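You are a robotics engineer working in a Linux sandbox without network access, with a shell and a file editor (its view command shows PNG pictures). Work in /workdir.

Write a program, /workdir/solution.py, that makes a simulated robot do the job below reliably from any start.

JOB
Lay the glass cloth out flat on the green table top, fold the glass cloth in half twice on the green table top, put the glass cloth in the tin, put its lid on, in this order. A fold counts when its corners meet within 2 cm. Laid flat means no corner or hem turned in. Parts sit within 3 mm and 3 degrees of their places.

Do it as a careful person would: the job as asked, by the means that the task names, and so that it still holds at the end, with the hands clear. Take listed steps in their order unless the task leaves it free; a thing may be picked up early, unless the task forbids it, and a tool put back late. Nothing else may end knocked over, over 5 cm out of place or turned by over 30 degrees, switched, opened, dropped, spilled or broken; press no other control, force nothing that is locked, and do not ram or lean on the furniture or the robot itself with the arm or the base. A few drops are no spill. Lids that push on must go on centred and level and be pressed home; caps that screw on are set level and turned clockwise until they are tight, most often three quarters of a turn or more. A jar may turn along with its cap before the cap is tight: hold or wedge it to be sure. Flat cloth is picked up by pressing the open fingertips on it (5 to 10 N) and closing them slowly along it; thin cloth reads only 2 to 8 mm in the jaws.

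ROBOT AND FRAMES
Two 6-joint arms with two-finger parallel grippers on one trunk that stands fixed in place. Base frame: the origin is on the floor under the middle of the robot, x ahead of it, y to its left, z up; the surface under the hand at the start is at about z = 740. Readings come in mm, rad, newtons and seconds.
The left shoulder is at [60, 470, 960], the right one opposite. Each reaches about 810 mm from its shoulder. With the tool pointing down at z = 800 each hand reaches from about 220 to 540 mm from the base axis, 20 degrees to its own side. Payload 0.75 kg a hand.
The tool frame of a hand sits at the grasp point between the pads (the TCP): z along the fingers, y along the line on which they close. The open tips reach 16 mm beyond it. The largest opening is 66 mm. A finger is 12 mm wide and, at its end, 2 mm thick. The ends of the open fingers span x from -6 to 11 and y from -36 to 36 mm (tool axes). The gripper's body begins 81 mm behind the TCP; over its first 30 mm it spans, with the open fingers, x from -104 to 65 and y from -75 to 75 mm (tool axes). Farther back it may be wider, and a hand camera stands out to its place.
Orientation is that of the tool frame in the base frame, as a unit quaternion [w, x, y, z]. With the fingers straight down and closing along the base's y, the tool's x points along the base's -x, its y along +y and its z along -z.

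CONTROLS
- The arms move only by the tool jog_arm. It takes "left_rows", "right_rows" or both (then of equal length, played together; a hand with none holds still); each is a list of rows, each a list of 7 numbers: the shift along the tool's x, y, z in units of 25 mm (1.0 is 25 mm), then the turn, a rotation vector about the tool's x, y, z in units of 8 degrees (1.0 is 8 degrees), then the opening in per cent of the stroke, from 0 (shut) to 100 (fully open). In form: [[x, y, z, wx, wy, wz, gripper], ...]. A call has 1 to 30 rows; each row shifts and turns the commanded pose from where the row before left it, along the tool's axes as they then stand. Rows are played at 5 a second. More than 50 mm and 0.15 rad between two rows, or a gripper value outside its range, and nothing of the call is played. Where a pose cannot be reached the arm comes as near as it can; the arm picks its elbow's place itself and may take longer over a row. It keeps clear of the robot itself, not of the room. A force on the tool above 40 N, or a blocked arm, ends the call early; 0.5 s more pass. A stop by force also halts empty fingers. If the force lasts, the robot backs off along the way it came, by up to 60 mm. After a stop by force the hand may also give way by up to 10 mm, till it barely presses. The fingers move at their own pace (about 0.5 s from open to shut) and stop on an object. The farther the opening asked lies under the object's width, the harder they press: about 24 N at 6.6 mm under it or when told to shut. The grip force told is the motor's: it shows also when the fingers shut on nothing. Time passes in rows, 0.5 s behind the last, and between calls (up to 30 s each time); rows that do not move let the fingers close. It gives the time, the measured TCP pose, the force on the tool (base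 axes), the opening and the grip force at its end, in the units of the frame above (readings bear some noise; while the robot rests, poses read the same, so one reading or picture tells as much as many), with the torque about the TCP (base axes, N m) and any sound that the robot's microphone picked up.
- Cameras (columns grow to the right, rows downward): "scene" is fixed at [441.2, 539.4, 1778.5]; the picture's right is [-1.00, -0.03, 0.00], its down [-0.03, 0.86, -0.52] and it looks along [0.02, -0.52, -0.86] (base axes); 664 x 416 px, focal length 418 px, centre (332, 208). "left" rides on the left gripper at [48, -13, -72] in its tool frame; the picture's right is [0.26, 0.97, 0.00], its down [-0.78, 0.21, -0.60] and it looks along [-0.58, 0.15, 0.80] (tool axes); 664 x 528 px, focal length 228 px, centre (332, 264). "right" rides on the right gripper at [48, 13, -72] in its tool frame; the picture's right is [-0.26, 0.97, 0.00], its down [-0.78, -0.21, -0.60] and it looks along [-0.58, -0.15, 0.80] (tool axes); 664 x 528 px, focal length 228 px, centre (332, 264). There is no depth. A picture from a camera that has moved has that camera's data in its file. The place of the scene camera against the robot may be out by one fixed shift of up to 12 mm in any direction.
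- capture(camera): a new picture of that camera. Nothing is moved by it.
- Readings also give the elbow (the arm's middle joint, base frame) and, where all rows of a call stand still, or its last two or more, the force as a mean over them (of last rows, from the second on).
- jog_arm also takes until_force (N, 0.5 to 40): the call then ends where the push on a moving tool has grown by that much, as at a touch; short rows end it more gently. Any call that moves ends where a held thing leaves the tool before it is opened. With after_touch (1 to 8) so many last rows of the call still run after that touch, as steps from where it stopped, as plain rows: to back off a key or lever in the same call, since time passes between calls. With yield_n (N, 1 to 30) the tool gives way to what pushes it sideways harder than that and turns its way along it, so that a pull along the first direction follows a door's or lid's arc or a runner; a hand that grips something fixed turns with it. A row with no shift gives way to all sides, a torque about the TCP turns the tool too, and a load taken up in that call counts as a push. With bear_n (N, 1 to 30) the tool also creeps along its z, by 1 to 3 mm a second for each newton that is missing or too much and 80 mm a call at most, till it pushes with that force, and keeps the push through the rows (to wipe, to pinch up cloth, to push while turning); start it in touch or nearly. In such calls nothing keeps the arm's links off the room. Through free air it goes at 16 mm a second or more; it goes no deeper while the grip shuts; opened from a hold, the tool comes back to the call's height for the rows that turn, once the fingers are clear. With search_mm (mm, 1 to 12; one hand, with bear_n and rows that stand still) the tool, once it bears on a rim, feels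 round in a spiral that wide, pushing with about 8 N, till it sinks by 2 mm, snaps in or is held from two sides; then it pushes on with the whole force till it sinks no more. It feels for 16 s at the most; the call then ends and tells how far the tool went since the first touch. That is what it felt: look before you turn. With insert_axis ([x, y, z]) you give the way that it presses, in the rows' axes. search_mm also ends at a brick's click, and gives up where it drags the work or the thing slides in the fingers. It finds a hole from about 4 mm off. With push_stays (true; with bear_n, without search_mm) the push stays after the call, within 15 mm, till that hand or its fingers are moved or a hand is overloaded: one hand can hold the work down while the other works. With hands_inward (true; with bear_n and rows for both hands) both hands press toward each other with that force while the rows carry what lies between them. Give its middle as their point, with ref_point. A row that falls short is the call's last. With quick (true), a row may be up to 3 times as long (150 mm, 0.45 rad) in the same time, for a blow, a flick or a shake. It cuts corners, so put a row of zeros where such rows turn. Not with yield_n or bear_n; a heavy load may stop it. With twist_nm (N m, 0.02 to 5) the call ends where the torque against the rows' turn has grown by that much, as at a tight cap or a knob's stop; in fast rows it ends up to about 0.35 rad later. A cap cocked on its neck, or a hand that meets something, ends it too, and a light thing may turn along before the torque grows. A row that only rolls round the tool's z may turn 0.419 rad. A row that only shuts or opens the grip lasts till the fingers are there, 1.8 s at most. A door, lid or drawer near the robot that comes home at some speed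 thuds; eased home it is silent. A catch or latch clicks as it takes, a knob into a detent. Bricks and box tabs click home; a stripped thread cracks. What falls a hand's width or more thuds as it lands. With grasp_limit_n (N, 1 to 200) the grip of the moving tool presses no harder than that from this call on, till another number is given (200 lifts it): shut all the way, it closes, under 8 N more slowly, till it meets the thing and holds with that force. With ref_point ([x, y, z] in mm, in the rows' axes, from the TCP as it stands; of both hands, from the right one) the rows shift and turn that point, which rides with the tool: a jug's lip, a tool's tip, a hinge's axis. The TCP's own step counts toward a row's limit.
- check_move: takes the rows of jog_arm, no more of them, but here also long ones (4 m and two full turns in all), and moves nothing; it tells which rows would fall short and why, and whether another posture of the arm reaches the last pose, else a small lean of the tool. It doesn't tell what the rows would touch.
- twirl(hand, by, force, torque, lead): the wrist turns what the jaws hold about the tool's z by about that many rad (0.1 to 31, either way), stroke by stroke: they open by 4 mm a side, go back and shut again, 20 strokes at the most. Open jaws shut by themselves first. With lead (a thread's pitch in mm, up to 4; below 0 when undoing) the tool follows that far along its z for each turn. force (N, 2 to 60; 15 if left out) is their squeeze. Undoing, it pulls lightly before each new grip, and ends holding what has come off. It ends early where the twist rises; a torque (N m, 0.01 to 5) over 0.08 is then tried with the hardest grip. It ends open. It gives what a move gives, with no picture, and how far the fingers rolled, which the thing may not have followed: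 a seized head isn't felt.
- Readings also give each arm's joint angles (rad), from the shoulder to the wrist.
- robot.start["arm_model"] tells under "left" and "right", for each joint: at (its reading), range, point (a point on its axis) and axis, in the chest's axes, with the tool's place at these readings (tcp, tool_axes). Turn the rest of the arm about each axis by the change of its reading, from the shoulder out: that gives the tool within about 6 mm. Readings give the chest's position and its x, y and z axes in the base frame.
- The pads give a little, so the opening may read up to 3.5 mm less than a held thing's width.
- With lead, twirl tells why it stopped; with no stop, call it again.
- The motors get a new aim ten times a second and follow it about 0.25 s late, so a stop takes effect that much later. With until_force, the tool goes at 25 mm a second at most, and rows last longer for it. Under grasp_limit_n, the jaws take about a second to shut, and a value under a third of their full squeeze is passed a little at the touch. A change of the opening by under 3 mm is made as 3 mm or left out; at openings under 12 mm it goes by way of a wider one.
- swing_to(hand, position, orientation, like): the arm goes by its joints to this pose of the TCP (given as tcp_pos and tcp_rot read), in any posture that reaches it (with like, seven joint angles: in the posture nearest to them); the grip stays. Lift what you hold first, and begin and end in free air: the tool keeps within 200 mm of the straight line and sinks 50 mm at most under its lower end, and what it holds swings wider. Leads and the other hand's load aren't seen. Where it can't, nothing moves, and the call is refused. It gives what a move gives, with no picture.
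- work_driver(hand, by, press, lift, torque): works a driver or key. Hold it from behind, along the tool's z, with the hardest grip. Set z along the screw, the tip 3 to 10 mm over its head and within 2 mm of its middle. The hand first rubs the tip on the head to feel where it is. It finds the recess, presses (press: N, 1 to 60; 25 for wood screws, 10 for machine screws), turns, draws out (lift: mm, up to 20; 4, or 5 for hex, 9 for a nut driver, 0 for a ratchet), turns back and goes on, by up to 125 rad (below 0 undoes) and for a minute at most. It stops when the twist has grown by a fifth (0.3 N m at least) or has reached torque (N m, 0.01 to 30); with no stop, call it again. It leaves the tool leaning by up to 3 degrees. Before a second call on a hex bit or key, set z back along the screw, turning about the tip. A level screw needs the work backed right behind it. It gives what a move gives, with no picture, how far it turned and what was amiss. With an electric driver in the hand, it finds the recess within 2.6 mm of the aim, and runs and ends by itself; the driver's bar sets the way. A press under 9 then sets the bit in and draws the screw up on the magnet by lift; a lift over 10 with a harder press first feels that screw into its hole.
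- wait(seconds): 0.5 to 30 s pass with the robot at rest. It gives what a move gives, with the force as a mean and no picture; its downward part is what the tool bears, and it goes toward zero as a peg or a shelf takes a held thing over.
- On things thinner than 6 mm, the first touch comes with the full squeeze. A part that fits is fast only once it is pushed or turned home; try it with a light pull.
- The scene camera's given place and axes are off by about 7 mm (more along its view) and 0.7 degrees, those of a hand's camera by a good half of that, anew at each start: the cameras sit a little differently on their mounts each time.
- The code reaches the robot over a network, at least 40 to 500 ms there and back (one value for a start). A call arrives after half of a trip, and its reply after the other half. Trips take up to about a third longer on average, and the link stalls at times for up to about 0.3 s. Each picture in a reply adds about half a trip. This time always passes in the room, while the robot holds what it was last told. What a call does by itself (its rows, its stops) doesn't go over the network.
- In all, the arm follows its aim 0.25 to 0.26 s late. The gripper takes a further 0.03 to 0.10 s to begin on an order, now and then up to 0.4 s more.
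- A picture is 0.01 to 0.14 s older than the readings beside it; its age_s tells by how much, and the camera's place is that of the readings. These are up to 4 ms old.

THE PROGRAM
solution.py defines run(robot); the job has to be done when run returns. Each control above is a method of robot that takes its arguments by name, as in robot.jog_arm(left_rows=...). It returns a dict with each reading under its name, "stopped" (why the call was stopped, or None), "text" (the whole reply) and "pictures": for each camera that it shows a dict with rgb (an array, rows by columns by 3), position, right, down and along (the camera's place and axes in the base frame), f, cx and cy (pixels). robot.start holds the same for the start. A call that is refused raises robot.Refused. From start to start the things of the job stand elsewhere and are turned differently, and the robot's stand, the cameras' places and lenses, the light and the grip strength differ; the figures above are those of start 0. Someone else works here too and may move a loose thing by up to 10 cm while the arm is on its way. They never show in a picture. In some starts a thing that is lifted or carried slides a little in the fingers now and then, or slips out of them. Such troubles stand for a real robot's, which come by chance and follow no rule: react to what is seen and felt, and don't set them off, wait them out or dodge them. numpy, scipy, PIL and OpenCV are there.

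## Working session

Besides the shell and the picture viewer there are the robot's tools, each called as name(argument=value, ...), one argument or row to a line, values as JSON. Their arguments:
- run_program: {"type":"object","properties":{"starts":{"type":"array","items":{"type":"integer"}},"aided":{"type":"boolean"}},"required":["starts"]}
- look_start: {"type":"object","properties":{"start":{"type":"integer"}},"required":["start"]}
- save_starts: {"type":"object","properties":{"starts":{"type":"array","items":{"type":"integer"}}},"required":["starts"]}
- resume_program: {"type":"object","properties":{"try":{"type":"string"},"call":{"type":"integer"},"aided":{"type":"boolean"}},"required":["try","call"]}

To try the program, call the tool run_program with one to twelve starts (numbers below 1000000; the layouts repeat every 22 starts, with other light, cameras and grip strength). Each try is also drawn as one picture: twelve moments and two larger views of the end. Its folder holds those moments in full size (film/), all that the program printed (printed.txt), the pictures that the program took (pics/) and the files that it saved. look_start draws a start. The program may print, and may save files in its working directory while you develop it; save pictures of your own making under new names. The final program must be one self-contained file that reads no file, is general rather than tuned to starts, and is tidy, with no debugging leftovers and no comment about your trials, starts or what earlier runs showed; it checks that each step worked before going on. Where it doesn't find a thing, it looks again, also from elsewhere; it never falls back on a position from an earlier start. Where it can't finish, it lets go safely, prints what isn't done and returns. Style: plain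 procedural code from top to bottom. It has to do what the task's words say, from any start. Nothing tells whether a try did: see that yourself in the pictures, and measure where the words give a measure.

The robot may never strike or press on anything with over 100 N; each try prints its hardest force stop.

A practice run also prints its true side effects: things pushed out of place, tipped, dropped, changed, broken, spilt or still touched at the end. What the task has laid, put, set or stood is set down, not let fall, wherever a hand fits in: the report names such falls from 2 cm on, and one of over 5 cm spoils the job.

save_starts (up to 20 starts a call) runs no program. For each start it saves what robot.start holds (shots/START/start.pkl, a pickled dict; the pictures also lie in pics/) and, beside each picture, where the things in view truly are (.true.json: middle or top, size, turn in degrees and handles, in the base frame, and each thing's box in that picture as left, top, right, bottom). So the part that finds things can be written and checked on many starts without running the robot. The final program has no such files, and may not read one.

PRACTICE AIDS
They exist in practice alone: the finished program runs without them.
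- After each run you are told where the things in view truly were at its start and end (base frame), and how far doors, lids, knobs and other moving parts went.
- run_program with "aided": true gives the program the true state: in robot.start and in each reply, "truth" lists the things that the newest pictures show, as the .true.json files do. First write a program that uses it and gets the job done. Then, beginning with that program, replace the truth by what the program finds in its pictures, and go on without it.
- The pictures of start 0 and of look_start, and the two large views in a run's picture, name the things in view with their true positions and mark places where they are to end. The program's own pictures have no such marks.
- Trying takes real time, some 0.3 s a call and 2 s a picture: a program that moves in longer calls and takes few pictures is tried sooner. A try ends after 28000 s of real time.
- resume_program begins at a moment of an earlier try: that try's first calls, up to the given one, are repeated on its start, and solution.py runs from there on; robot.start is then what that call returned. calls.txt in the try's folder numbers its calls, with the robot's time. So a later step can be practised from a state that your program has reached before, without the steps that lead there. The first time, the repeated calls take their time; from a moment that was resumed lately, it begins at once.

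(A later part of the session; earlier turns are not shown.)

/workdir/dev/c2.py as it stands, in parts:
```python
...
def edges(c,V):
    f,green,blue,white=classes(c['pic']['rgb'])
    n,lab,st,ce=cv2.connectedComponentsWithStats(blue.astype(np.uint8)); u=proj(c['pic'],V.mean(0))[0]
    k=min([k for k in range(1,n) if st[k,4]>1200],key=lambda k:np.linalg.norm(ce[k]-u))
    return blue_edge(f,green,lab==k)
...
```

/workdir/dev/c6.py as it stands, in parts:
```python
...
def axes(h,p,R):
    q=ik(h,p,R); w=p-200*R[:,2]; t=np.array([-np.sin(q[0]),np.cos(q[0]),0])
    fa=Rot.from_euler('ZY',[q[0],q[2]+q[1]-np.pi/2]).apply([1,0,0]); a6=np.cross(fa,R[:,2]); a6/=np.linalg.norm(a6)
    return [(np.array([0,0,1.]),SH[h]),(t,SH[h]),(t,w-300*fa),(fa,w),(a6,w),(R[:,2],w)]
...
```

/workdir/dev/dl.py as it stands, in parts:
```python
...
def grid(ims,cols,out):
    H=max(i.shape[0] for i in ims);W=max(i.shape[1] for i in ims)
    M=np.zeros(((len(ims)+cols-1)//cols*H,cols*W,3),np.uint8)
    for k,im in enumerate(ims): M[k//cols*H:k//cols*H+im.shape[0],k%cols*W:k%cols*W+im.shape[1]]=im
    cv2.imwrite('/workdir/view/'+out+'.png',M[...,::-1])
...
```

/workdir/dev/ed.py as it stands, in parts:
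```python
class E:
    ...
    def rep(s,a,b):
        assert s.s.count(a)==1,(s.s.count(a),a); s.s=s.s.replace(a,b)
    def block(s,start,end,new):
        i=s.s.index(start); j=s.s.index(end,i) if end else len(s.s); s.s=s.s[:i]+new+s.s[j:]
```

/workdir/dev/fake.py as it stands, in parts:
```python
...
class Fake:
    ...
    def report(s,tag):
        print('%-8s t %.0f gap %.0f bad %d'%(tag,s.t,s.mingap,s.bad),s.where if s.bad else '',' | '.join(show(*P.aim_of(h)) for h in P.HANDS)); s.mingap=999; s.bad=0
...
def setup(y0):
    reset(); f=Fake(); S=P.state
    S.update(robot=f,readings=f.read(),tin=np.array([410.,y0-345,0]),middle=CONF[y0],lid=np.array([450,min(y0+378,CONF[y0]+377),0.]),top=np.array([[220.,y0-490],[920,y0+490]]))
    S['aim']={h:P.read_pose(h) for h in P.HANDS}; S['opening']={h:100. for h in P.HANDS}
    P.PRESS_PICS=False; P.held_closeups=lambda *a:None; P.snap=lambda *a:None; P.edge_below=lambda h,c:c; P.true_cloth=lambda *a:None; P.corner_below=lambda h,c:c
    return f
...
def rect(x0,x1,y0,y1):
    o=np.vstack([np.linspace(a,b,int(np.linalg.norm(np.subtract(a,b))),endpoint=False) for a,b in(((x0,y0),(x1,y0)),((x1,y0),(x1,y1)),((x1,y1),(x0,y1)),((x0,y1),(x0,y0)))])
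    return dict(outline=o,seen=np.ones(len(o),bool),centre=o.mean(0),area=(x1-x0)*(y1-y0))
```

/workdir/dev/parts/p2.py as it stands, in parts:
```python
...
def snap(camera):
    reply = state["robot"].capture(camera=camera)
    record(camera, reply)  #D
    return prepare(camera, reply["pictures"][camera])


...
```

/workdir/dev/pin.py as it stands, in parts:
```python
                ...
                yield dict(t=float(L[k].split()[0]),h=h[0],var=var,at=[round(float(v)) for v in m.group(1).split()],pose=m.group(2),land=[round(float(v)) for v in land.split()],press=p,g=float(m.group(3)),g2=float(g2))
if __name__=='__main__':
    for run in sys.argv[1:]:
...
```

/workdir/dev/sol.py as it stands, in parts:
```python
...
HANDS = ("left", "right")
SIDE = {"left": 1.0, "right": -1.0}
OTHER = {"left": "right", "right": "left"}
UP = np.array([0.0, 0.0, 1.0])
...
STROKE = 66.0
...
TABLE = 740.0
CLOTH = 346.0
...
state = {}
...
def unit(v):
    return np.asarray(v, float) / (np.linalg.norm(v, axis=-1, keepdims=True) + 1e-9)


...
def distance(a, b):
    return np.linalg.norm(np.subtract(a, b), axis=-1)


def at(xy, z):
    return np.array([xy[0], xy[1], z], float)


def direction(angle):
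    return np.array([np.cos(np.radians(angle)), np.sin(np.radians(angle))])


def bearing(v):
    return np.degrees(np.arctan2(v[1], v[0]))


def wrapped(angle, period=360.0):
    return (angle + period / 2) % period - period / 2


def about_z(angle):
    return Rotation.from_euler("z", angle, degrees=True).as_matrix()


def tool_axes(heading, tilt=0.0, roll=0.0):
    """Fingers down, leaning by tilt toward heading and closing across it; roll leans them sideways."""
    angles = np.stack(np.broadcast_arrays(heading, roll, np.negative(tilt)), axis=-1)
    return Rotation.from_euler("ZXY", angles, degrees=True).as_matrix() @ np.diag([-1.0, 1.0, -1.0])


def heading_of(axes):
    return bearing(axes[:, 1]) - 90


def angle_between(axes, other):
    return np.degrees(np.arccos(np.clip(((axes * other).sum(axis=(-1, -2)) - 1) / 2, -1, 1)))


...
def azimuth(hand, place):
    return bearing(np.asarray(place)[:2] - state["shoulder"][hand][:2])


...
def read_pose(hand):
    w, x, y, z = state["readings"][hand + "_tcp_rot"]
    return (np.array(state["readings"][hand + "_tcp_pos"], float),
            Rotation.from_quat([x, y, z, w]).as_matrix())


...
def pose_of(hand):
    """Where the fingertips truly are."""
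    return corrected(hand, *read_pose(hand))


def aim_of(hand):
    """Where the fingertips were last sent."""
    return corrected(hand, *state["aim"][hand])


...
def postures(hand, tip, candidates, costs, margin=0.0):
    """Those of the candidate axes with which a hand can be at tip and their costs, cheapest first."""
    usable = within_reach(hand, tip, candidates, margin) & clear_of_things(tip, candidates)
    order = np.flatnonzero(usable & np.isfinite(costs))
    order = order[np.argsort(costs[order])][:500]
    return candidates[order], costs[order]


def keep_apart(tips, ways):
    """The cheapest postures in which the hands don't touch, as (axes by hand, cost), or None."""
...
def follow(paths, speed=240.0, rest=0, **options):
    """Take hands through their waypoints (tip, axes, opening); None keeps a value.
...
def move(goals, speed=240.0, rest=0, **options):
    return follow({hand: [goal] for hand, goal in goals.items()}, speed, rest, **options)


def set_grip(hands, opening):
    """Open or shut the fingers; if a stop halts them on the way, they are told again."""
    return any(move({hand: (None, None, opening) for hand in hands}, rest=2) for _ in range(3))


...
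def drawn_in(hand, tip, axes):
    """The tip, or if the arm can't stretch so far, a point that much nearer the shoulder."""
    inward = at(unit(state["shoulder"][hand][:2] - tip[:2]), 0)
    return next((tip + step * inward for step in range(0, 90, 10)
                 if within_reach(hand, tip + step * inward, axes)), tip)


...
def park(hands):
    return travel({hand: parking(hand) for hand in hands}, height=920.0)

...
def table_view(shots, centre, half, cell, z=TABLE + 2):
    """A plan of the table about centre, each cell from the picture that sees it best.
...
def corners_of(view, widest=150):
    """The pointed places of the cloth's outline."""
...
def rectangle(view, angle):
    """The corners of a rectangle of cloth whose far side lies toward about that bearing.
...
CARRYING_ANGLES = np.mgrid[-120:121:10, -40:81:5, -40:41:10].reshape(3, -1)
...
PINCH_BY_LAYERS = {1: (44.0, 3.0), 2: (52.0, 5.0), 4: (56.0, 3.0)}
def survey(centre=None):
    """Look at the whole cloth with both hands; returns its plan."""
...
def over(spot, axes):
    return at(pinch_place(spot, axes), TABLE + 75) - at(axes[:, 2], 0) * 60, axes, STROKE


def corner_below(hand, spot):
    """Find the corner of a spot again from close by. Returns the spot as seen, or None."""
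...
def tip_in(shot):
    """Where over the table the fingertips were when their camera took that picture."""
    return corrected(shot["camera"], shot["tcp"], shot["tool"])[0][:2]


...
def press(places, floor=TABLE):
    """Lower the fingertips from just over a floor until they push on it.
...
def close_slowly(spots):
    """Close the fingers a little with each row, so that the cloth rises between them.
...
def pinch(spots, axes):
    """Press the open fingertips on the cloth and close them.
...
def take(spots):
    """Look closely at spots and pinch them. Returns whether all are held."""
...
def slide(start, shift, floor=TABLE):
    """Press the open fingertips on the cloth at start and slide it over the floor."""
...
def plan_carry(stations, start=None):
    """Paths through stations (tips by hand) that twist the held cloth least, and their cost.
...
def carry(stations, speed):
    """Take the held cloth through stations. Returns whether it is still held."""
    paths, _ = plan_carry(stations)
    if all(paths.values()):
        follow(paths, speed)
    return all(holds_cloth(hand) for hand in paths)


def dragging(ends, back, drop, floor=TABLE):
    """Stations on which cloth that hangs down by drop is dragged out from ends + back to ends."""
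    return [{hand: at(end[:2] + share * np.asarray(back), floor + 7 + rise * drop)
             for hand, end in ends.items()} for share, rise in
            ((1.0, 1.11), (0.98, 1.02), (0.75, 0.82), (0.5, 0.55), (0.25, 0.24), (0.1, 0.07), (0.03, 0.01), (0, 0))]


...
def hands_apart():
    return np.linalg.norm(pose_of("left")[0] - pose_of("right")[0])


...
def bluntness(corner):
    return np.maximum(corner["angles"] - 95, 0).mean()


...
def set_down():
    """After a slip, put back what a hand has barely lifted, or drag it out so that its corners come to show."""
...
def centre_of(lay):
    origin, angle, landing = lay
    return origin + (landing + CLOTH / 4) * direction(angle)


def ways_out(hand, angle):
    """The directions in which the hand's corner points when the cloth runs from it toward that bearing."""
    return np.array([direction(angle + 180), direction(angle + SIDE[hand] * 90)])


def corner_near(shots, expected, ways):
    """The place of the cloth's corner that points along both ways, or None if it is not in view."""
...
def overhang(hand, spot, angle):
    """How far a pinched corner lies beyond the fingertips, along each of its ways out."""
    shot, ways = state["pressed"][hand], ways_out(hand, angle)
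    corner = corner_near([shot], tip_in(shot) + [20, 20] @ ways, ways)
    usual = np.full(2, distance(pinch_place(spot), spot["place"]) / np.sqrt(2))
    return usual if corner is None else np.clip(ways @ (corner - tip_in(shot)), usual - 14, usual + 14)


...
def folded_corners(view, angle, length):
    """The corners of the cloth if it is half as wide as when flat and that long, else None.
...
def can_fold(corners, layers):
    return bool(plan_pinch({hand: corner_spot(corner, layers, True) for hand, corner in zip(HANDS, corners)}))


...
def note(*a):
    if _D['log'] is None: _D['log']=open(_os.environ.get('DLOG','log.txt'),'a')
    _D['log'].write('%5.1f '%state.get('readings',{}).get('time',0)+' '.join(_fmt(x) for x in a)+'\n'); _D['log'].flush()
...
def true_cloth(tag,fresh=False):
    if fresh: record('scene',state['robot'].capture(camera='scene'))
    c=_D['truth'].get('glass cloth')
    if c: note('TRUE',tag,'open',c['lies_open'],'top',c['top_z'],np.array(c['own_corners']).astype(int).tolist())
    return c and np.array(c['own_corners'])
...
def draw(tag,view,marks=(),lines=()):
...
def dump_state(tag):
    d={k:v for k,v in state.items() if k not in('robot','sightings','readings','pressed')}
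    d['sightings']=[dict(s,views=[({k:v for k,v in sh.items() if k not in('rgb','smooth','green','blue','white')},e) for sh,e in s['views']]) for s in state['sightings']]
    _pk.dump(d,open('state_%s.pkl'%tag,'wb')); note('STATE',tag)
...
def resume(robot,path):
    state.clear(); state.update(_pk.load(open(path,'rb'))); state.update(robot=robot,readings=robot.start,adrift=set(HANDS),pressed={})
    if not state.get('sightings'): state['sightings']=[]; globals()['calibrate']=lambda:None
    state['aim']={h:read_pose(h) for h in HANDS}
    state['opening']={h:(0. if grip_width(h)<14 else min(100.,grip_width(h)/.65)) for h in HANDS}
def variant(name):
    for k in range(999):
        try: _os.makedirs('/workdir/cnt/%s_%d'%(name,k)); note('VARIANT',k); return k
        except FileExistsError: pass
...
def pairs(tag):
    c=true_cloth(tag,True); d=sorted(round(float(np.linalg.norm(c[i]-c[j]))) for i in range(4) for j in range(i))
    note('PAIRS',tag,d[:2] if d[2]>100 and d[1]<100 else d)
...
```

```bash
cd /workdir; grep -n "^V=" -A3 runs/013_start9/solution.py | cut -c1-300; cat > /tmp/e2.py <<'E'
import re,glob,numpy as np,collections
def corners(l): return np.array(re.findall(r'-?\d+',l.split('((')[1]),float).reshape(4,3)
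R=collections.defaultdict(list)
for d in sorted(glob.glob('/workdir/runs/013_start*')):
    var=None; held=None
    for l in open(d+'/log.txt'):
        if ' VAR ' in l: var=l.split('VAR')[1].strip()
        if 'FOLD' in l: break
        if ' TRUE hang' in l:
            c=corners(l); held=np.argsort(-c[:,2])[:2]; hh=np.linalg.norm(c[held[0]]-c[held[1]])
        if ' TRUE rel' in l and held is not None:
            c=corners(l); i,j=held; held=None
            if hh>270: R[var].append('%s:%.0f(z%d,%d)'%(d.split('start')[1],np.linalg.norm(c[i,:2]-c[j,:2]),c[i,2]-740,c[j,2]-740))
for v in R: print(v,'\n   ',' '.join(R[v]))
E
python3 /tmp/e2.py; grep -h "EMPTY\|held thing" runs/013_start*/log.txt | wc -l;  grep -c "EMPTY" runs/013_start*/log.txt | tr '\n' ' '; grep -h "TRUE fold\|TRUE survey\|FOLD" runs/013_start{0,5,9}/log.txt | grep -A1 "FOLD" | cut -c1-160
```

```text
1350:V=[(13,9,32,0),(13,9,32,2),(24,10,40,1),(10,9,40,2),(8,9,30,0),(13,9,32,1)]
1351-def round_hook(attempt,faults):
1352-    PINCH.update(zip(('along','across','opening','release'),V[(start_no()+attempt//2)%len(V)])); note('VAR',PINCH)
1353-    return faults or ('again' if attempt<4 else '')
along=13 across=9 opening=32 release=0 
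    0:329(z4,3) 16:349(z11,4) 16:345(z5,12) 3:337(z12,21) 4:339(z12,1) 4:329(z10,1) 5:331(z9,1) 5:321(z3,1)
along=13 across=9 opening=32 release=2 
    0:348(z8,1) 0:352(z1,2) 1:335(z9,1) 13:349(z8,1) 16:349(z3,10) 4:352(z6,1) 4:335(z2,5) 5:351(z9,2) 5:344(z1,1) 7:337(z4,5)
along=24 across=10 opening=40 release=1 
    1:344(z4,1) 1:341(z1,2) 13:342(z4,1) 13:236(z7,1) 7:350(z3,1) 7:346(z4,1)
along=10 across=9 opening=40 release=2 
    1:355(z5,3) 1:270(z11,1) 18:310(z9,1) 2:298(z7,1) 2:351(z1,5) 20:355(z3,4) 3:336(z1,1) 7:339(z1,1) 7:351(z6,1) 9:304(z6,4)
along=8 across=9 opening=30 release=0 
    16:342(z5,1) 3:344(z11,10) 3:336(z11,1) 4:337(z15,1) 7:343(z10,1) 9:348(z12,9) 9:346(z11,4)
along=13 across=9 opening=32 release=1 
    16:332(z19,4) 16:328(z25,1) 20:333(z14,3) 3:336(z7,12) 3:336(z13,7) 4:322(z11,3) 4:303(z14,1) 5:312(z26,-7)
28
runs/013_start0/log.txt:0 runs/013_start1/log.txt:1 runs/013_start13/log.txt:0 runs/013_start16/log.txt:2 runs/013_start18/log.txt:6 runs/013_start2/log.txt:5 runs/013_start20/log.txt:6 runs/013_start3/log.txt:1 runs/013_start4/log.txt:1 runs/013_start5/log.txt:0 runs/013_start7/log.txt:0 runs/013_start9/log.txt:0 201.8 FOLD1 scoop=True True
205.7 TRUE survey open 0.49 top 764.0 ((334 103 744) (362 -250 741) (413 -260 741) (412 92 741))
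208.7 FOLD2 False
211.2 TRUE survey open 0.49 top 764.0 ((334 103 744) (362 -250 741) (413 -260 741) (412 92 741))
--
291.5 FOLD1 scoop=False True
293.9 TRUE survey open 0.52 top 763.0 ((402 228 741) (422 -127 741) (437 -137 741) (431 209 741))
--
319.6 FOLD2 True
322.6 TRUE survey open 0.31 top 781.0 ((293 -35 741) (234 -108 741) (435 -78 741) (397 -11 752))
--
257.5 FOLD1 scoop=False True
261.4 TRUE survey open 0.50 top 754.0 ((428 94 745) (437 -258 741) (441 -260 748) (432 93 753))
--
293.9 FOLD2 True
299.2 TRUE survey open 0.30 top 779.0 ((290 -66 741) (366 -119 741) (406 -105 744) (426 -6 741))
```

```bash
cd /workdir; grep -n "def .*twist\|def .*turn\|def .*slide\|def .*swing" dev/parts_v*/p[56].py runs/027_start9/solution.py | head; sed -n '/^def turn_strip/,/^def /p;/^def twist/,/^def /p' runs/027_start9/solution.py | head -40; cat dev/fake.py; cat /tmp/t5.py | head -40; cat dev/parts/p3.py
```

```text
dev/parts_v4/p6.py:95:def twist(centre, angle, goal):
dev/parts_v5/p6.py:109:def twist(centre, angle, goal):
dev/parts_v5/p6.py:137:def turn_cloth(view, angle, goal):
runs/027_start9/solution.py:165:def turn_between(hand, start, end):
runs/027_start9/solution.py:1379:def twist(centre, angle, goal):
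runs/027_start9/solution.py:1520:    def px(p): return tuple(int(round(v)) for v in ((np.array(p[:2])-view['origin'])/view['cell']))
runs/027_start9/solution.py:1554:def round_hook(attempt,faults): return faults
def twist(centre, angle, goal):
    """Press the open fingertips on the cloth's centre and slide it to goal, turning it by angle."""
    hand = "left" if centre[1] + goal[1] > 0 else "right"
    shares = np.linspace(0, 1, 5)
    places = [centre + share * (goal - centre) for share in shares]
    headings = azimuth(hand, centre) + (shares - 0.5) * angle
    tilt = max(least_tilt(hand, at(place, TABLE), heading, margin=8) for place, heading in zip(places, headings))
    park([OTHER[hand]])
    travel({hand: (at(centre, TABLE + 50), tool_axes(headings[0], tilt), STROKE)}, height=865.0)
    move({hand: (at(centre, TABLE + 12), None, None)}, speed=100, rest=3)
    press({hand: centre}, 5.0)
    height = aim_of(hand)[0][2]
    snap(hand)  #D
    follow({hand: [(at(place, height), tool_axes(heading, tilt), None)
                   for place, heading in zip(places[1:], headings[1:])]}, speed=60)
    snap(hand)  #D
    move({hand: (at(goal, TABLE + 80), None, None)}, speed=120)

# ---------------------------------------------------------------- into the tin

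TIN_FLOOR = 744.0
PAD = {"opening": 58.0, "inset": 38.0}


def put_in_tin(view):
import sys; sys.path.insert(0,'/workdir/dev')
from off import *
from scipy.spatial.transform import Rotation as Rot
class Fake:
    Refused=RuntimeError
    def __init__(s,verbose=True):
        s.pose={h:(P.parking(h)[0]-P.parking(h)[1]@P.TIP,P.parking(h)[1]) for h in P.HANDS}; s.g={h:66. for h in P.HANDS}; s.t=0; s.mingap=999; s.bad=0; s.held=2.5
    def read(s):
        r={'time':s.t,'stopped':None,'text':''}
        for h,(p,R) in s.pose.items():
            x,y,z,w=Rot.from_matrix(R).as_quat(); tip=p+R@P.TIP
            r.update({h+'_tcp_pos':list(p),h+'_tcp_rot':[w,x,y,z],h+'_grip_width':s.g[h],h+'_joint angles':[0]*7,h+'_force':[0,0,max(0,742-tip[2])*1.5]})
        return r
    def jog_arm(s,**k):
        n=max(len(v) for a,v in k.items() if a.endswith('_rows')); assert n<=30
        for i in range(n):
            for h in P.HANDS:
                if h+'_rows' in k:
                    r=np.array(k[h+'_rows'][i]); p,R=s.pose[h]
                    assert np.linalg.norm(r[:3])<=2 and np.linalg.norm(r[3:6])*8<=8.59
                    s.pose[h]=(p+R@r[:3]*25,R@Rot.from_rotvec(np.radians(r[3:6]*8)).as_matrix()); s.g[h]=max(s.held,r[6]*.66)
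                    p,R=s.pose[h]
                    if not P.within_reach(h,p+R@P.TIP,R,-8) or not P.clear_of_things(p+R@P.TIP+[3,0,8],R): s.bad+=1; s.where=(h,p+R@P.TIP,P.within_reach(h,p+R@P.TIP,R,-8))
            s.mingap=min(s.mingap,P.gap_between(*[P.arm_balls(h,p+R@P.TIP,R) for h,(p,R) in s.pose.items()]))
        s.t+=n*.2+.7
        return s.read()
    def swing_to(s,**k): return s.read()
    def report(s,tag):
        print('%-8s t %.0f gap %.0f bad %d'%(tag,s.t,s.mingap,s.bad),s.where if s.bad else '',' | '.join(show(*P.aim_of(h)) for h in P.HANDS)); s.mingap=999; s.bad=0
def show(p,R): return '(%.0f %.0f %.0f) '%tuple(p)+P.posture(R)
CONF={-35:0,65:33,-135:-88,-85:-42,165:138}
def setup(y0):
    reset(); f=Fake(); S=P.state
    S.update(robot=f,readings=f.read(),tin=np.array([410.,y0-345,0]),middle=CONF[y0],lid=np.array([450,min(y0+378,CONF[y0]+377),0.]),top=np.array([[220.,y0-490],[920,y0+490]]))
    S['aim']={h:P.read_pose(h) for h in P.HANDS}; S['opening']={h:100. for h in P.HANDS}
    P.PRESS_PICS=False; P.held_closeups=lambda *a:None; P.snap=lambda *a:None; P.edge_below=lambda h,c:c; P.true_cloth=lambda *a:None; P.corner_below=lambda h,c:c
    return f
def corner(x,y,inw,i=0): return dict(place=np.array([x,y],float),inward=inw,angles=np.array([95,92,90.]),index=i)
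def rect(x0,x1,y0,y1):
    o=np.vstack([np.linspace(a,b,int(np.linalg.norm(np.subtract(a,b))),endpoint=False) for a,b in(((x0,y0),(x1,y0)),((x1,y0),(x1,y1)),((x1,y1),(x0,y1)),((x0,y1),(x0,y0)))])
    return dict(outline=o,seen=np.ones(len(o),bool),centre=o.mean(0),area=(x1-x0)*(y1-y0))
import sys,os,time; sys.path.insert(0,'/workdir/dev')
import fake, sol as S, numpy as np
from fake import *
op,ol,oc=S.pinch,S.let_go,S.carry
def pin(spots,axes):
    f.held=2.5; op(spots,axes); f.report('pinch')
def lg(h,*a):
    f.report('end'); ol(h,*a)
def ca(st,sp):
    c=S.plan_carry(st)[1]; r=oc(st,sp)
    if c>250 or f.bad or f.mingap<15: f.report('c %.0f'%c)
    return r
S.pinch,S.let_go,S.carry=pin,lg,ca; S.measure_tin=lambda *a:None; S.pairs=S.draw=S.dump_state=S.true_thing=lambda *a:None
S.corner_near=lambda s,e,w:e
def R(c,a,l,w):
    v=rect(-l/2,l/2,-w/2,w/2); v['outline']=v['outline']@S.about_z(a)[:2,:2].T+c; v['centre']=np.array(c); return v
for y0,m in ((-35,0),(-135,-88),(65,33),(165,138)):
    f=setup(y0); S.state.update(pressed={},failed=[],hung=0,pulls=0,done=0); t=time.time(); print('==',y0)
    S.snap=lambda h:dict(camera=h,tcp=S.read_pose(h)[0],tool=S.read_pose(h)[1]) if h!='scene' else None
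    S.find=lambda s,k,n=None,l=0:(n,)
    S.state['lid']=np.array([590.,y0+370,0]); a,b=S.plan_lays()
    V=iter([R([432,m],0,353,353),R(S.centre_of(a),a[1],178,353),R(S.centre_of(b),b[1],178,178)])
    S.survey=lambda c:next(V); S.lies_in_tin=lambda:True
    S.lay_fold_and_stow()
    f.held=24.; S.locate=lambda k:S.state['lid']; S.seen_from_above=lambda k,n,l=0,t=0:(n,l)
    S.put_lid_on(); S.park(S.HANDS); f.report('lid')
    print(time.time()-t)

# ---------------------------------------------------------------- seeing the cloth

def table_view(shots, centre, half, cell, z=TABLE + 2):
    """A plan of the table about centre, each cell from the picture that sees it best.

    It holds the cloth's outline in steps of 1 mm, counter-clockwise, and for each
    point of it whether bare table is seen beside it.
    """
    steps = np.arange(-half, half + cell / 2, cell)
    grid = np.dstack(np.meshgrid(centre[0] + steps, centre[1] + steps, [z]))
    best, share = np.zeros((2,) + grid.shape[:2])
    picture = np.zeros(grid.shape, np.uint8)  #D
    for shot in shots:
        pixels = (project(shot, grid) - 0.5).astype(np.float32)
        tinware = cv2.morphologyEx(shot["blue"].astype(np.uint8), cv2.MORPH_OPEN, np.ones((7, 7)))
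        masks = shot["white"], shot["green"] | (tinware > 0)
        known = cv2.morphologyEx((masks[0] | masks[1]).astype(np.uint8), cv2.MORPH_OPEN, np.ones((3, 3)))
        white, green = (cv2.remap((mask * known).astype(np.float32), pixels, None, cv2.INTER_LINEAR)
                        for mask in masks)
        ray = camera_pose(shot)[0] - grid
        merit = (white + green > 0.8) * ray[..., 2] ** 2 / np.linalg.norm(ray, axis=2) ** 3
        picture[(merit > best) | (best == 0)] = cv2.remap(shot["rgb"], pixels, None, cv2.INTER_LINEAR)[(merit > best) | (best == 0)]  #D
        share = np.where(merit > best, white / (white + green + 1e-6), share)
        best = np.maximum(best, merit)
    on_top = np.all((grid[..., :2] > state["top"][0] + 4) & (grid[..., :2] < state["top"][1] + 3), axis=2)
    view = {"origin": grid[0, 0, :2], "cell": cell, "known": (best > 0) & on_top, "outline": None}
    view["rgb"] = picture  #D
    cloth = (view["known"] & (share > 0.5)).astype(np.uint8)
    bare = (view["known"] & (share <= 0.5)).astype(np.uint8)
    size = 2 * int(1 + 4 / cell) + 1
    cloth = cv2.morphologyEx(cloth, cv2.MORPH_CLOSE, np.ones((size, size))) & (1 - bare)
    blobs = outlines(cloth)
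    if not blobs or cv2.contourArea(blobs[0]) * cell ** 2 < 400:
        return view
    ring = blobs[0][::-1]
    seen = cv2.dilate(bare, np.ones((size + 4, size + 4)))[ring[:, 1], ring[:, 0]]
    ring = gaussian_filter1d(view["origin"] + cell * ring, 0.8, axis=0, mode="wrap")
    arc = np.r_[0, np.cumsum(np.linalg.norm(np.diff(ring, axis=0), axis=1))]
    even = np.arange(0.0, arc[-1])
    view["outline"] = np.c_[np.interp(even, arc, ring[:, 0]), np.interp(even, arc, ring[:, 1])]
    view["seen"] = np.interp(even, arc, seen) > 0.5
    moments = cv2.moments(view["outline"].astype(np.float32))
    view["area"] = moments["m00"]
    view["centre"] = np.array([moments["m10"], moments["m01"]]) / moments["m00"]
    return view


def opening_angles(outline, span):
    """The inner angle at each point of an outline, between the points span mm either side."""
    ahead = np.roll(outline, -span, axis=0) - outline
    behind = np.roll(outline, span, axis=0) - outline
    angles = (bearing(behind.T) - bearing(ahead.T)) % 360
    return angles, bearing(ahead.T) + angles / 2


def corners_of(view, widest=150):
    """The pointed places of the cloth's outline."""
    outline = view["outline"]
    if outline is None:
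        return []
    fine, _ = opening_angles(outline, 14)
    middle, inward = opening_angles(outline, 30)
    coarse, _ = opening_angles(outline, 60)
    pointed = (fine + middle) / 2
    corners = []
    for index in np.argsort(pointed):
        if pointed[index] > widest:
            break
        around = np.arange(index - 22, index + 23) % len(outline)
        if pointed[index] <= pointed[around].min() and view["seen"][around[10:-10]].mean() > 0.8:
            corners.append({"place": outline[index], "inward": inward[index], "index": index,
                            "angles": np.array([fine[index], middle[index], coarse[index]])})
    return corners



def rectangle(view, angle):
    """The corners of a rectangle of cloth whose far side lies toward about that bearing.

    They are the near left, near right, far right and far left one, each where two sides
    would meet. A corner tells how far the cloth falls short of it and how bent the side after it is.
    """
    outline = view["outline"]
    angle += wrapped(cv2.minAreaRect(outline.astype(np.float32))[2] - angle, 90)
    ends = [np.argmax(outline @ direction(angle + turn)) for turn in (135, 225, 315, 45)]
    lines, bends = [], []
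    for first, last in zip(ends, np.roll(ends, -1)):
        side = np.roll(outline, -first, axis=0)[:(last - first) % len(outline)]
        if len(side) < 60:
            return None
        side = side[len(side) // 7:-(len(side) // 7)]
        normal = np.linalg.svd(side - side.mean(axis=0), full_matrices=False)[2][1]
        lines.append(np.r_[normal, side.mean(axis=0) @ normal])
        bends.append(np.abs(side @ normal - lines[-1][2]).max())
    meeting = np.stack([np.roll(lines, 1, axis=0), lines], axis=1)
    if np.abs(np.linalg.det(meeting[..., :2])).min() < 0.7:
        return None
    places = np.linalg.solve(meeting[..., :2], meeting[..., 2:])[..., 0]
    ahead = np.roll(places, -1, axis=0) - places
    inward = unit(ahead) - np.roll(unit(ahead), 1, axis=0)
    return [{"place": place, "inward": bearing(way), "side": np.linalg.norm(side), "bend": bend,
             "missing": -cv2.pointPolygonTest(outline.astype(np.float32), place.tolist(), True)}
            for place, way, side, bend in zip(places, inward, ahead, bends)]
```

```bash
cd /workdir; cp -r dev/parts dev/parts_v6
cat dev/ed.py; cat > /tmp/ed1.py <<'E'
from ed import E
with E('p5') as e:
    e.rep("PINCH_BY_LAYERS = {1: (44.0, 3.0), 2: (52.0, 5.0), 4: (56.0, 3.0)}","PINCH_BY_LAYERS = {1: (40.0, 4.0), 2: (48.0, 5.0), 4: (56.0, 3.0)}")
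    e.block("def corner_spot(","def over(",'''def spot_at(place, inward, edges, layers, care=1.0, facing=False):
    """How to pinch the cloth at a place on its outline, inside the edges that have these inward bearings.

    The fingers close along the last edge; care tells how much that matters. Facing that edge,
    the hand has its camera outside it.
    """
    opening, margin = PINCH_BY_LAYERS[layers]
    return {"place": place, "inward": inward, "edges": np.array([direction(edge) for edge in edges]),
            "heading": edges[-1], "layers": layers, "care": care, "facing": facing,
            "opening": opening, "margin": margin}


def corner_spot(corner, toward, layers=1, **options):
    """A spot in a corner, with the fingers closing along that edge which runs nearer to the bearing toward."""
    inward = corner["inward"]
    turn = np.copysign(45, wrapped(toward - inward))
    return spot_at(corner["place"], inward, [inward + turn, inward - turn], layers, **options)


def hem_spots(left, right, **options):
    """The spots at which the hands take a hem by its corners."""
    run = bearing(left["place"] - right["place"])
    return {"left": corner_spot(left, run + 180, **options), "right": corner_spot(right, run, **options)}


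def pinch_place(spot, axes=None):
    """The place between the open fingertips."""
    closing = direction(spot["heading"] + 90 if axes is None else bearing(axes[:, 1]))
    insets = spot["margin"] + np.maximum(spot["opening"] / 2 * np.abs(spot["edges"] @ closing), 9)
    return spot["place"] + insets @ spot["edges"]


def plan_pinch(spots):
    """The tool axes with which the hands can pinch their spots together and their cost, or None."""
    turn, tilt = (grid.ravel() for grid in np.meshgrid(np.arange(-180, 180, 5), np.arange(-20, 41, 4)))
    tips, ways = {}, {}
    for hand, spot in spots.items():
        tips[hand] = at(pinch_place(spot), TABLE)
        heading = spot["heading"] + turn
        costs = (tilt ** 2 / 30 + 0.3 * np.abs(tilt)
                 + spot["care"] * np.abs(wrapped(turn, 360 if spot["facing"] else 180))
                 + 0.15 * np.maximum(np.abs(wrapped(heading - azimuth(hand, tips[hand]))) - 75, 0))
        ways[hand] = postures(hand, tips[hand], tool_axes(heading, tilt), costs, 12)
    return keep_apart(tips, ways)


''')
    e.block("def close_slowly(","def pinch(",'''def close_slowly(spots):
    """Close the fingers a little with each row, so that the cloth rises between them.

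    Two hands draw together meanwhile, lest their inner fingers tug at the cloth between them.
    """
    tips, drift = {hand: aim_of(hand)[0] for hand in spots}, {}
    for hand, spot in spots.items():
        closing = at(direction(bearing(aim_of(hand)[1][:, 1])), 0)
        toward = unit(tips.get(OTHER[hand], tips[hand]) - tips[hand])
        drift[hand] = (spot["opening"] / 2 - 2) * (closing @ toward) * closing - UP
    for _ in range(2):
        if follow({hand: [(tips[hand] + share * drift[hand], None, min(spot["opening"] * (1 - share) + 24 * share, state["opening"][hand] * STROKE / 100))
                          for share in np.linspace(0, 1, 6)[1:]] for hand, spot in spots.items()}):
            break
    move({hand: (None, None, 14) for hand in spots})
    set_grip(spots, 0)


''')
    e.rep('''wrapped(heading_of(axes[hand]) - spots[hand]["inward"], 180))''','''wrapped(heading_of(axes[hand]) - spots[hand]["heading"], 180))''')
    e.rep('''    move({hand: (at(place, TABLE + 14), None, None) for hand, place in places.items()}, speed=60)''','''    move({hand: (at(pose_of(hand)[0], TABLE + 14), None, None) for hand in places}, speed=60)''')
    e.rep('''    seen = {hand: corner_below(hand, spot) for hand, spot in spots.items()}''','''    seen = {hand: spot_below(hand, spot) for hand, spot in spots.items()}''')
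    e.rep('''spot = corner_below(hand, spots[hand]) or spots[hand]''','''spot = spot_below(hand, spots[hand]) or spots[hand]''')
    e.block("def corner_below(","def tip_in(",'''def spot_below(hand, spot):
    """Find the corner or edge of a spot again from close by. Returns the spot as seen, or None."""
    view, inward = table_view([snap(hand)], spot["place"], 110, 0.7), direction(spot["inward"])
    costs = [(distance(c["place"], spot["place"]) + 0.3 * c["angles"][:2].mean()
              + 0.3 * abs(wrapped(c["inward"] - spot["inward"])), k, c)
             for k, c in enumerate(corners_of(view, widest=160))
             if distance(c["place"], spot["place"]) < 40 and abs(wrapped(c["inward"] - spot["inward"])) < 60]
    draw("hover" + hand[0], view, [spot["place"]], [(c["place"], c["place"] + 20 * direction(c["inward"])) for _, _, c in sorted(costs)[:1]])  #D
    note("corner", hand, spot["place"], costs and min(costs)[2])  #D
    if costs and len(spot["edges"]) == 2:
        return dict(spot, place=min(costs)[2]["place"])
    if view["outline"] is None or not view["seen"].any():
        return None
    offsets = view["outline"][view["seen"]] - spot["place"]
    nearest = offsets[np.argmin(np.linalg.norm(offsets, axis=1))]
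    return dict(spot, place=spot["place"] + nearest @ inward * inward) if np.linalg.norm(nearest) < 18 else None


''')
    e.block("def let_go(","def slide(",'''def draw_up(hands, floor=TABLE):
    """Raise the open fingers out of the cloth, and part the hands if they are close."""
    tips = {hand: at(aim_of(hand)[0], floor + 90) for hand in hands}
    room = {hand: 40 * unit(tips[hand] - tips.get(OTHER[hand], tips[hand])) for hand in hands}
    follow({hand: [(drawn_in(hand, tip, aim_of(hand)[1]), None, None)
                   for tip in (tips[hand] - 40 * UP, tips[hand] + room[hand] * (hands_apart() < 220))]
            for hand in hands}, speed=150)


def let_go(hands, floor=TABLE):
    """Open the fingers just over a floor and draw them up."""
    move({hand: (at(aim_of(hand)[0], floor + 4 + 17 * abs(aim_of(hand)[1][2, 1])), None, None)
          for hand in hands}, speed=100)
    set_grip(hands, 42)
    draw_up(hands, floor)


def unpinch(outward, opening):
    """Press the held pleats on the table and draw them out flat, each toward its hand's outward way."""
    places = {hand: aim_of(hand)[0][:2] for hand in outward}
    move({hand: (at(place, TABLE + 12), None, None) for hand, place in places.items()}, speed=100, rest=3)
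    press(places)
    true_cloth("pressed", True); [snap(hand) for hand in HANDS]  #D
    tips = {hand: aim_of(hand)[0] for hand in outward}
    follow({hand: [(tips[hand] + at(share * (opening / 2 + SWEEP) * way, 0), None, 13 + share * (opening - 10))
                   for share in np.linspace(0, 1, 7)[1:]] for hand, way in outward.items()}, rest=2)
    true_cloth("swept", True); [snap(hand) for hand in HANDS]  #D
    draw_up(outward)


''')
    e.rep("NEAR_HEM = 258.0","NEAR_HEM = 258.0\nSWEEP = 10.0")
    e.rep('''            costs = (0.4 * angle_between(candidates, tool_axes(wanted)) + [0.35, 0, 0.25] @ np.abs(CARRYING_ANGLES)
''','''            weights = [0.35, 0, 0.25 if tips[hand][2] > TABLE + 45 else 2.0]
            costs = (0.4 * angle_between(candidates, tool_axes(wanted)) + weights @ np.abs(CARRYING_ANGLES)
''')
    e.rep('''                                {"left": corner_spot(left), "right": corner_spot(right)}))''','''                                hem_spots(left, right, care=0.3 if heaped else 1.0)))''')
    e.rep('''        spot, stations = corner_spot(corner), [at(end, TABLE + 20)]''','''        spot, stations = corner_spot(corner, corner["inward"], care=0.1), [at(end, TABLE + 20)]''')
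    e.rep('''    carry(stations[1:], 200)
    let_go(HANDS)
''','''    if carry(stations[1:], 200):
        unpinch({hand: direction(SIDE[hand] * 90) for hand in HANDS}, PINCH_BY_LAYERS[1][0])
    else:
        let_go(HANDS)
''')
    e.rep('''pulls.append((bluntness(corner) - gain + 0.3 * remote, corner, end))''','''pulls.append((bluntness(corner) - gain + 0.3 * remote, corner, end))''')
    e.rep('''def corner_spot(corner, toward, layers=1, **options):''','''def corner_spot(corner, toward, layers=1, **options):''')
    e.rep('''    return spot_at(corner["place"], inward, [inward + turn, inward - turn], layers, **options)''','''    return dict(corner, **spot_at(corner["place"], inward, [inward + turn, inward - turn], layers, **options))''')
with E('p6') as e:
    e.block("def overhang(","def folded_corners(",'''def held_at(hand, spot, angle):
    """How far the pinched corner will lie beyond the fingertips once it is drawn out flat, along its ways out."""
    shot, ways = state["pressed"][hand], ways_out(hand, angle)
    corner = corner_near([shot], tip_in(shot) + [20, 20] @ ways, ways)
    usual = ways @ (spot["place"] - pinch_place(spot))
    beyond = usual if corner is None else np.clip(ways @ (corner - tip_in(shot)), usual - 8, usual + 8)
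    note("beyond", hand, usual, corner is not None and ways @ (corner - tip_in(shot)))  #D
    return beyond + (spot["opening"] / 2 - 2) * np.abs(ways @ direction(spot["heading"] + 90))


def lay_double(lay, span, held_by, shares):
    """Drag half of the hanging cloth out and bring the held corners back onto the free ones.

    Shares tell how much each hand's corner counts. Returns the bearing from the corners
    to the fold, or None if the cloth slips out.
    """
    origin, angle, landing = lay
    frame, sides = np.array([direction(angle), direction(angle + 90)]), np.array([1.0, -1.0])
    abreast_by, drop = sides * span / 2, CLOTH - held_by[:, 0]

    def stations(*steps):
        return [{hand: at(origin + place @ frame, TABLE + z) for hand, place, z in zip(HANDS, places, heights)}
                for places, heights in steps]

    def hanging(ahead, above):
        return np.c_[[ahead] * 2, abreast_by], drop + above

    def free_corners(expected):
        shots = [snap(hand) for hand in HANDS]
        found = [corner_near(shots, origin + place @ frame, ways_out(hand, angle))
                 for hand, place in zip(HANDS, expected)]
        note("free", [c is not None and frame @ (c - origin) for c in found], [c is not None and c for c in found])  #D
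        return np.array([place if corner is None else frame @ (corner - origin)
                         for corner, place in zip(found, expected)])

    def returning(corners, short, z):
        run = unit(corners[0] - corners[1] + [0, 2 * (CLOTH - span)])
        run = unit(corners[0] - corners[1]) if span > CLOTH / 2 else run
        ahead = np.array([run[1], -run[0]])
        ends = corners + np.outer(held_by[:, 0] + short, ahead) - np.outer(sides * held_by[:, 1], run)
        aside = shares @ (ends @ run - abreast_by)
        return np.outer(ends @ ahead, ahead) + np.outer(aside + abreast_by, run), z * (drop - 152) / 174

    corners = np.c_[[landing] * 2, abreast_by + sides * held_by[:, 1]]
    if not (carry(stations(hanging(30, 65), hanging(0, 45)), 220)
            and carry(stations(hanging(7, 28), hanging(landing + 52, -42), hanging(landing + 162, -152)), 200)):
        return None
    true_cloth("out", True)  #D
    for steps in (((108, 170),), ((64, 126), (26, 74))):
        corners = free_corners(corners)
        if not carry(stations(*(returning(corners, *step) for step in steps)), 150):
            return None
    lag = np.array([frame @ (pose_of(hand)[0] - aim_of(hand)[0])[:2] for hand in HANDS])
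    corners = free_corners(corners)
    true_cloth("mid", True)  #D
    (near, heights), (ends, _) = returning(corners, 9, 40), returning(corners, 0, 0)
    held = carry(stations((near - lag, heights), (ends - lag, [17, 17])), 110)
    note("END", "lag", lag, "miss", np.array([frame @ (pose_of(hand)[0][:2] - origin) for hand in HANDS]) - ends); true_cloth("end", True)  #D
    return angle + bearing(corners[0] - corners[1]) - 90 if held else None


def fold(corners, lay, doubled=None):
    """Hang the cloth by its two near corners and lay it double.

    The hand named by doubled has two loose corners to pinch. Returns about where the cloth lies then, or None.
    """
    lie = bearing(corners[0]["place"] - corners[1]["place"]) - 90
    spots = ({hand: corner_spot(corner, lie, 2, care=3.0) for hand, corner in zip(HANDS, corners)} if doubled
             else hem_spots(*corners[:2], care=3.0, facing=True))
    if not take(spots):
        return None
    origin, angle, _ = lay
    held_by = np.array([held_at(hand, spots[hand], lie) for hand in HANDS])
    middle = (pose_of("left")[0][:2] + pose_of("right")[0][:2]) / 2
    span = (corners[0]["side"] - 2 if doubled else CLOTH + 2) - held_by[:, 1].sum()
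    note("HELD", held_by, "span", span, "apart", hands_apart(), "side", corners[0]["side"]); true_cloth("taken", True); [snap(hand) for hand in HANDS]  #D
    lifting = []
    for share, z in ((0, 60), (0.1, 200), (0.3, 330), (0.65, 390)):
        centre = middle + share * (origin + 30 * direction(angle) - middle) + (1 - share) * z / 4 * direction(lie)
        run = direction(lie + 90 + share * wrapped(angle - lie))
        lifting.append({hand: at(centre + SIDE[hand] * (span - 4) / 2 * run, TABLE + z) for hand in HANDS})
    shares = np.array([0.5 if not doubled else 0.75 if hand == doubled else 0.25 for hand in HANDS])
    lie = lay_double(lay, span, held_by, shares) if carry(lifting, 180) else None
    if lie is None:
        return set_down()
    unpinch({hand: ways_out(hand, lie)[0 if doubled else 1] for hand in HANDS}, spots["left"]["opening"])
    true_cloth("free", True); [snap(hand) for hand in HANDS]  #D
    return centre_of(lay)


def middle_spots(corners):
    """The spots at which the hands take a strip by the middles of its long sides."""
    places = [corner["place"] for corner in corners]
    left, right = (places[3] + places[0]) / 2, (places[1] + places[2]) / 2
    across = bearing(left - right)
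    return {"left": spot_at(left, across + 180, [across + 180], 2, care=3.0),
            "right": spot_at(right, across, [across], 2, care=3.0)}


def fold_at_middle(corners, centre, angle):
    """Lift the strip by its middle, so that its halves hang together, and drag it out toward that bearing."""
    if not take(middle_spots(corners)):
        return None
    tips = {hand: pose_of(hand)[0][:2] for hand in HANDS}
    span = hands_apart()
    true_cloth("taken", True); [snap(hand) for hand in HANDS]  #D
    carry([{hand: at(tips[hand], TABLE + 60) for hand in HANDS}], 80)
    true_cloth("tent", True); [snap(hand) for hand in HANDS]  #D
    run = direction(angle + 90) * np.sign(direction(angle + 90)[1])
    ends = {hand: centre + (CLOTH / 4 - 20) * direction(angle) + SIDE[hand] * span / 2 * run for hand in HANDS}
    stations = dragging(ends, -(CLOTH / 2 + 40) * direction(angle), CLOTH / 2 - 12)
    stations[0] = {hand: at(tip, TABLE + 205) for hand, tip in stations[0].items()}
    halfway = {hand: (at(tips[hand], TABLE + 205) + stations[0][hand]) / 2 for hand in HANDS}
    carry([{hand: at(tips[hand], TABLE + z) for hand in HANDS} for z in (130, 205)] + [halfway] + stations[:1], 120)
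    true_cloth("fold hang", True); [snap(hand) for hand in HANDS]  #D
    carry(stations[1:], 140)
    true_cloth("end", True)  #D
    let_go(HANDS)
    return centre


''')
    e.block("def can_fold(","\0",'''def can_fold(corners):
    return bool(plan_pinch(hem_spots(*corners[:2], care=3.0, facing=True)))
''') if False else None
E
PYTHONPATH=dev python3 /tmp/ed1.py; sed -i 's/corner_below/spot_below/g' dev/fake.py; cat dev/build.sh; cat dev/parts/p7.py | sed -n 1,60p
```

```text
class E:
    def __init__(s,name): s.p='/workdir/dev/'+(name if '/' in name or '.' in name else 'parts/%s.py'%name); s.s=open(s.p).read()
    def __enter__(s): return s
    def __exit__(s,t,*a):
        if t is None: open(s.p,'w').write(s.s)
    def rep(s,a,b):
        assert s.s.count(a)==1,(s.s.count(a),a); s.s=s.s.replace(a,b)
    def block(s,start,end,new):
        i=s.s.index(start); j=s.s.index(end,i) if end else len(s.s); s.s=s.s[:i]+new+s.s[j:]
#!/bin/bash
# build.sh [final|extra.py]
cd /workdir
if [ "$1" = final ]; then cat dev/parts/p*.py | grep -v '#D$' > solution.py
else cat dev/parts/p*.py dev/dbg.py $1 > solution.py; fi
cp solution.py dev/sol.py; python3 -c "import ast;ast.parse(open('solution.py').read())"

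# ---------------------------------------------------------------- into the tin

TIN_FLOOR = 744.0


def lay_in_tin(corner):
    """Pinch the folded cloth at the corner where all its layers join and drag it out along the tin's diagonal.

    Returns whether it got as far as the tin.
    """
    spot = corner_spot(corner, 4)
    park(["left"])
    measure_tin(state["tin"])
    if not take({"right": spot}):
        return False
    tip, axes = aim_of("right")
    drop = CLOTH / np.sqrt(2) - distance(pinch_place(spot), spot["place"])
    high = TIN_RIM + drop + 45
    if not carry([{"right": at(tip[:2] + shift * direction(spot["inward"]), z)}
                  for shift, z in ((5, TABLE + 50), (60, TABLE + 150), (110, TABLE + drop), (120, high))], 110):
        return False
    pairs("PADHANG"); snap("right")  #D
    grip = heading_of(axes) - spot["inward"] - 180
    for _ in range(3):
        tin = state["tin"]
        way = min(tin[2] + 45 + 90 * np.arange(4),
                  key=lambda way: abs(wrapped(way + grip - azimuth("right", tin)))
                  + 0.3 * abs(wrapped(way - spot["inward"] - 180)))
        end = tin[:2] + (drop - CLOTH / np.sqrt(8) + 6) * direction(way)
        stations = dragging({"right": end}, (10 - drop) * direction(way), drop, TIN_FLOOR + 3)
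        move({"right": (at(stations[0]["right"], high), tool_axes(way + grip), None)}, speed=130, rest=3)
        found = find(snap("right"), "tin", tin)
        if not found or distance(found[0][:2], tin[:2]) < 12:
            break
        state["tin"] = found[0]
    pairs("OVERTIN")  #D
    carry(stations, 110)
    pairs("INTIN"); snap("right")  #D
    let_go(["right"], TIN_FLOOR + 6)
    return True


def lies_in_tin():
    """Look into the tin and draw in what hangs over its rim. Returns whether the cloth is in it."""
    for _ in range(4):
        measure_tin(state["tin"])
        tin = state["tin"]
        view = table_view([snap("right")], tin, 230, 1.0, TIN_RIM)
        draw("tin", view); pairs("TIN")  #D
        if view["outline"] is None or square_distance(view["centre"], tin) > TIN_HALF:
            return False
        off_centre = square_distance(view["outline"], tin)
        note("in tin", off_centre.max(), view["area"] / CLOTH ** 2)  #D
        if off_centre.max() < TIN_HALF - 2:
            return True
        outward = unit(view["outline"][off_centre > TIN_HALF - 3].mean(axis=0) - tin[:2])
        pull = min(off_centre.max() - TIN_HALF + 30, 70)
        slide(tin[:2] + pull / 2 * outward, -pull * outward, TIN_FLOOR)
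    raise Unfinished("the cloth hangs over the tin's rim")
```

```bash
cd /workdir; cat > /tmp/ed2.py <<'E'
from ed import E
with E('p6') as e:
    e.rep('''        run = unit(corners[0] - corners[1] + [0, 2 * (CLOTH - span)])
        run = unit(corners[0] - corners[1]) if span > CLOTH / 2 else run
''','''        run = unit(corners[0] - corners[1])
''')
E
PYTHONPATH=dev python3 /tmp/ed2.py
cat > dev/x14.py <<'E'
def run(robot):
    resume(robot,'/workdir/runs/013_start9/state_flat.pkl'); state.update(failed=[],hung=0,pulls=0,done=0)
    v=variant('x14'); note('WALL',_tm.strftime('%H:%M:%S'))
    view=table_view([snap(c) for c in HANDS+('scene',)],np.array([425.,-80]),330,1.5)
    first=(np.array([300.,-22.]),32.,52.)
    view=survey(fold(rectangle(view,0),first)); draw('round',view); pairs('FOLD1'); dump_state('strip')
    if v%2==0:
        strip=rectangle(view,first[1]-90)
        c=fold_at_middle(strip,np.array([365.,-45]),180.)
    else:
        c=fold(rectangle(view,first[1]-90),(np.array([250.,-60.]),-15.,70.),doubled='right')
    view=survey(c); draw('round',view); pairs('FOLD2'); dump_state('pad'); note('WALL',_tm.strftime('%H:%M:%S'))
E
dev/build.sh dev/x14.py; cat > /tmp/t6.py <<'E'
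import sys,os,time; sys.path.insert(0,'/workdir/dev')
import fake, sol as S, numpy as np
from fake import *
op,ol,oc,ou=S.pinch,S.let_go,S.carry,S.unpinch
def pin(spots,axes):
    f.held=2.5; op(spots,axes); f.report('pinch')
def lg(h,*a):
    f.report('end'); ol(h,*a)
def up(h,*a):
    f.report('end'); ou(h,*a); f.report('after')
def ca(st,sp):
    c=S.plan_carry(st)[1]; r=oc(st,sp)
    if c>250 or f.bad or f.mingap<15: f.report('c %.0f'%c)
    return r
S.pinch,S.let_go,S.carry,S.unpinch=pin,lg,ca,up; S.measure_tin=lambda *a:None; S.pairs=S.draw=S.dump_state=S.true_thing=S.note=lambda *a:None
S.corner_near=lambda s,e,w:e
def R(c,a,l,w):
    v=rect(-l/2,l/2,-w/2,w/2); v['outline']=v['outline']@S.about_z(a)[:2,:2].T+c; v['centre']=np.array(c); return v
def prep(y0):
    global f
    f=setup(y0); S.state.update(pressed={},failed=[],hung=0,pulls=0,done=0); print('==',y0)
    S.snap=lambda h:dict(camera=h,tcp=S.read_pose(h)[0],tool=S.read_pose(h)[1]) if h!='scene' else None
    S.find=lambda s,k,n=None,l=0:(n,)
    S.state['lid']=np.array([590.,y0+370,0]); return f
if __name__=='__main__':
  for v in (0,1):
    prep(-135); a=(np.array([300.,-22.]),32.,52.)
    S.fold(S.rectangle(R([427,-80],0,353,353),0),a); S.park(S.HANDS)
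    st=S.rectangle(R(S.centre_of(a),a[1],178,353),a[1]-90)
    print(S.fold(st,(np.array([250.,-60.]),-15.,70.),doubled='right') if v else S.fold_at_middle(st,np.array([365.,-45]),180.))
E
cd /tmp && python3 t6.py
```

```text
== -135
pinch    t 13 gap 110 bad 0  (262 58 754) hd -0 tl -0 ro 0 | (262 -216 754) hd -0 tl -0 ro 0
end      t 25 gap 103 bad 0  (289 131 757) hd 32 tl -0 ro 0 | (433 -99 757) hd 32 tl -0 ro 0
after    t 32 gap 108 bad 0  (271 160 830) hd 32 tl -0 ro 0 | (445 -128 830) hd 32 tl -0 ro 0
pinch    t 50 gap 35 bad 0  (477 94 754) hd 32 tl -4 ro 0 | (350 8 754) hd 32 tl 28 ro 0
end      t 60 gap 39 bad 0  (298 32 747) hd 88 tl -15 ro 0 | (298 -122 747) hd 88 tl 25 ro 0
[365. -45.]
== -135
pinch    t 13 gap 110 bad 0  (262 58 754) hd -0 tl -0 ro 0 | (262 -216 754) hd -0 tl -0 ro 0
end      t 25 gap 103 bad 0  (289 131 757) hd 32 tl -0 ro 0 | (433 -99 757) hd 32 tl -0 ro 0
after    t 32 gap 108 bad 0  (271 160 830) hd 32 tl -0 ro 0 | (445 -128 830) hd 32 tl -0 ro 0
pinch    t 51 gap 36 bad 3 ('right', array([267. , 140.1, 782. ]), np.True_) (401 217 754) hd 32 tl -16 ro 0 | (275 128 754) hd 42 tl 24 ro 0
end      t 62 gap 39 bad 0  (377 -24 757) hd 72 tl -15 ro 0 | (342 -155 757) hd 82 tl 30 ro 0
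after    t 70 gap 39 bad 13 ('right', array([ 306.4, -148.7,  736.2]), np.False_) (350 29 830) hd 72 tl -15 ro 0 | (297 -188 830) hd 82 tl 30 ro 0
[ 401.2 -100.5]
```

```bash
cd /workdir; sed -i 's/(np.array(\[250.,-60.\]),-15.,70.)/(np.array([280.,-10.]),0.,70.)/' dev/x14.py /tmp/t6.py; dev/build.sh dev/x14.py; cd /tmp; python3 t6.py | tail -4
```

```text
pinch    t 51 gap 36 bad 3 ('right', array([267. , 140.1, 782. ]), np.True_) (401 217 754) hd 32 tl -16 ro 0 | (275 128 754) hd 42 tl 24 ro 0
end      t 62 gap 39 bad 0  (393 58 757) hd 87 tl -0 ro 0 | (393 -78 757) hd 97 tl 35 ro 0
after    t 69 gap 40 bad 0  (356 102 830) hd 87 tl -0 ro 0 | (356 -122 830) hd 97 tl 35 ro 0
[436.5 -10. ]
```

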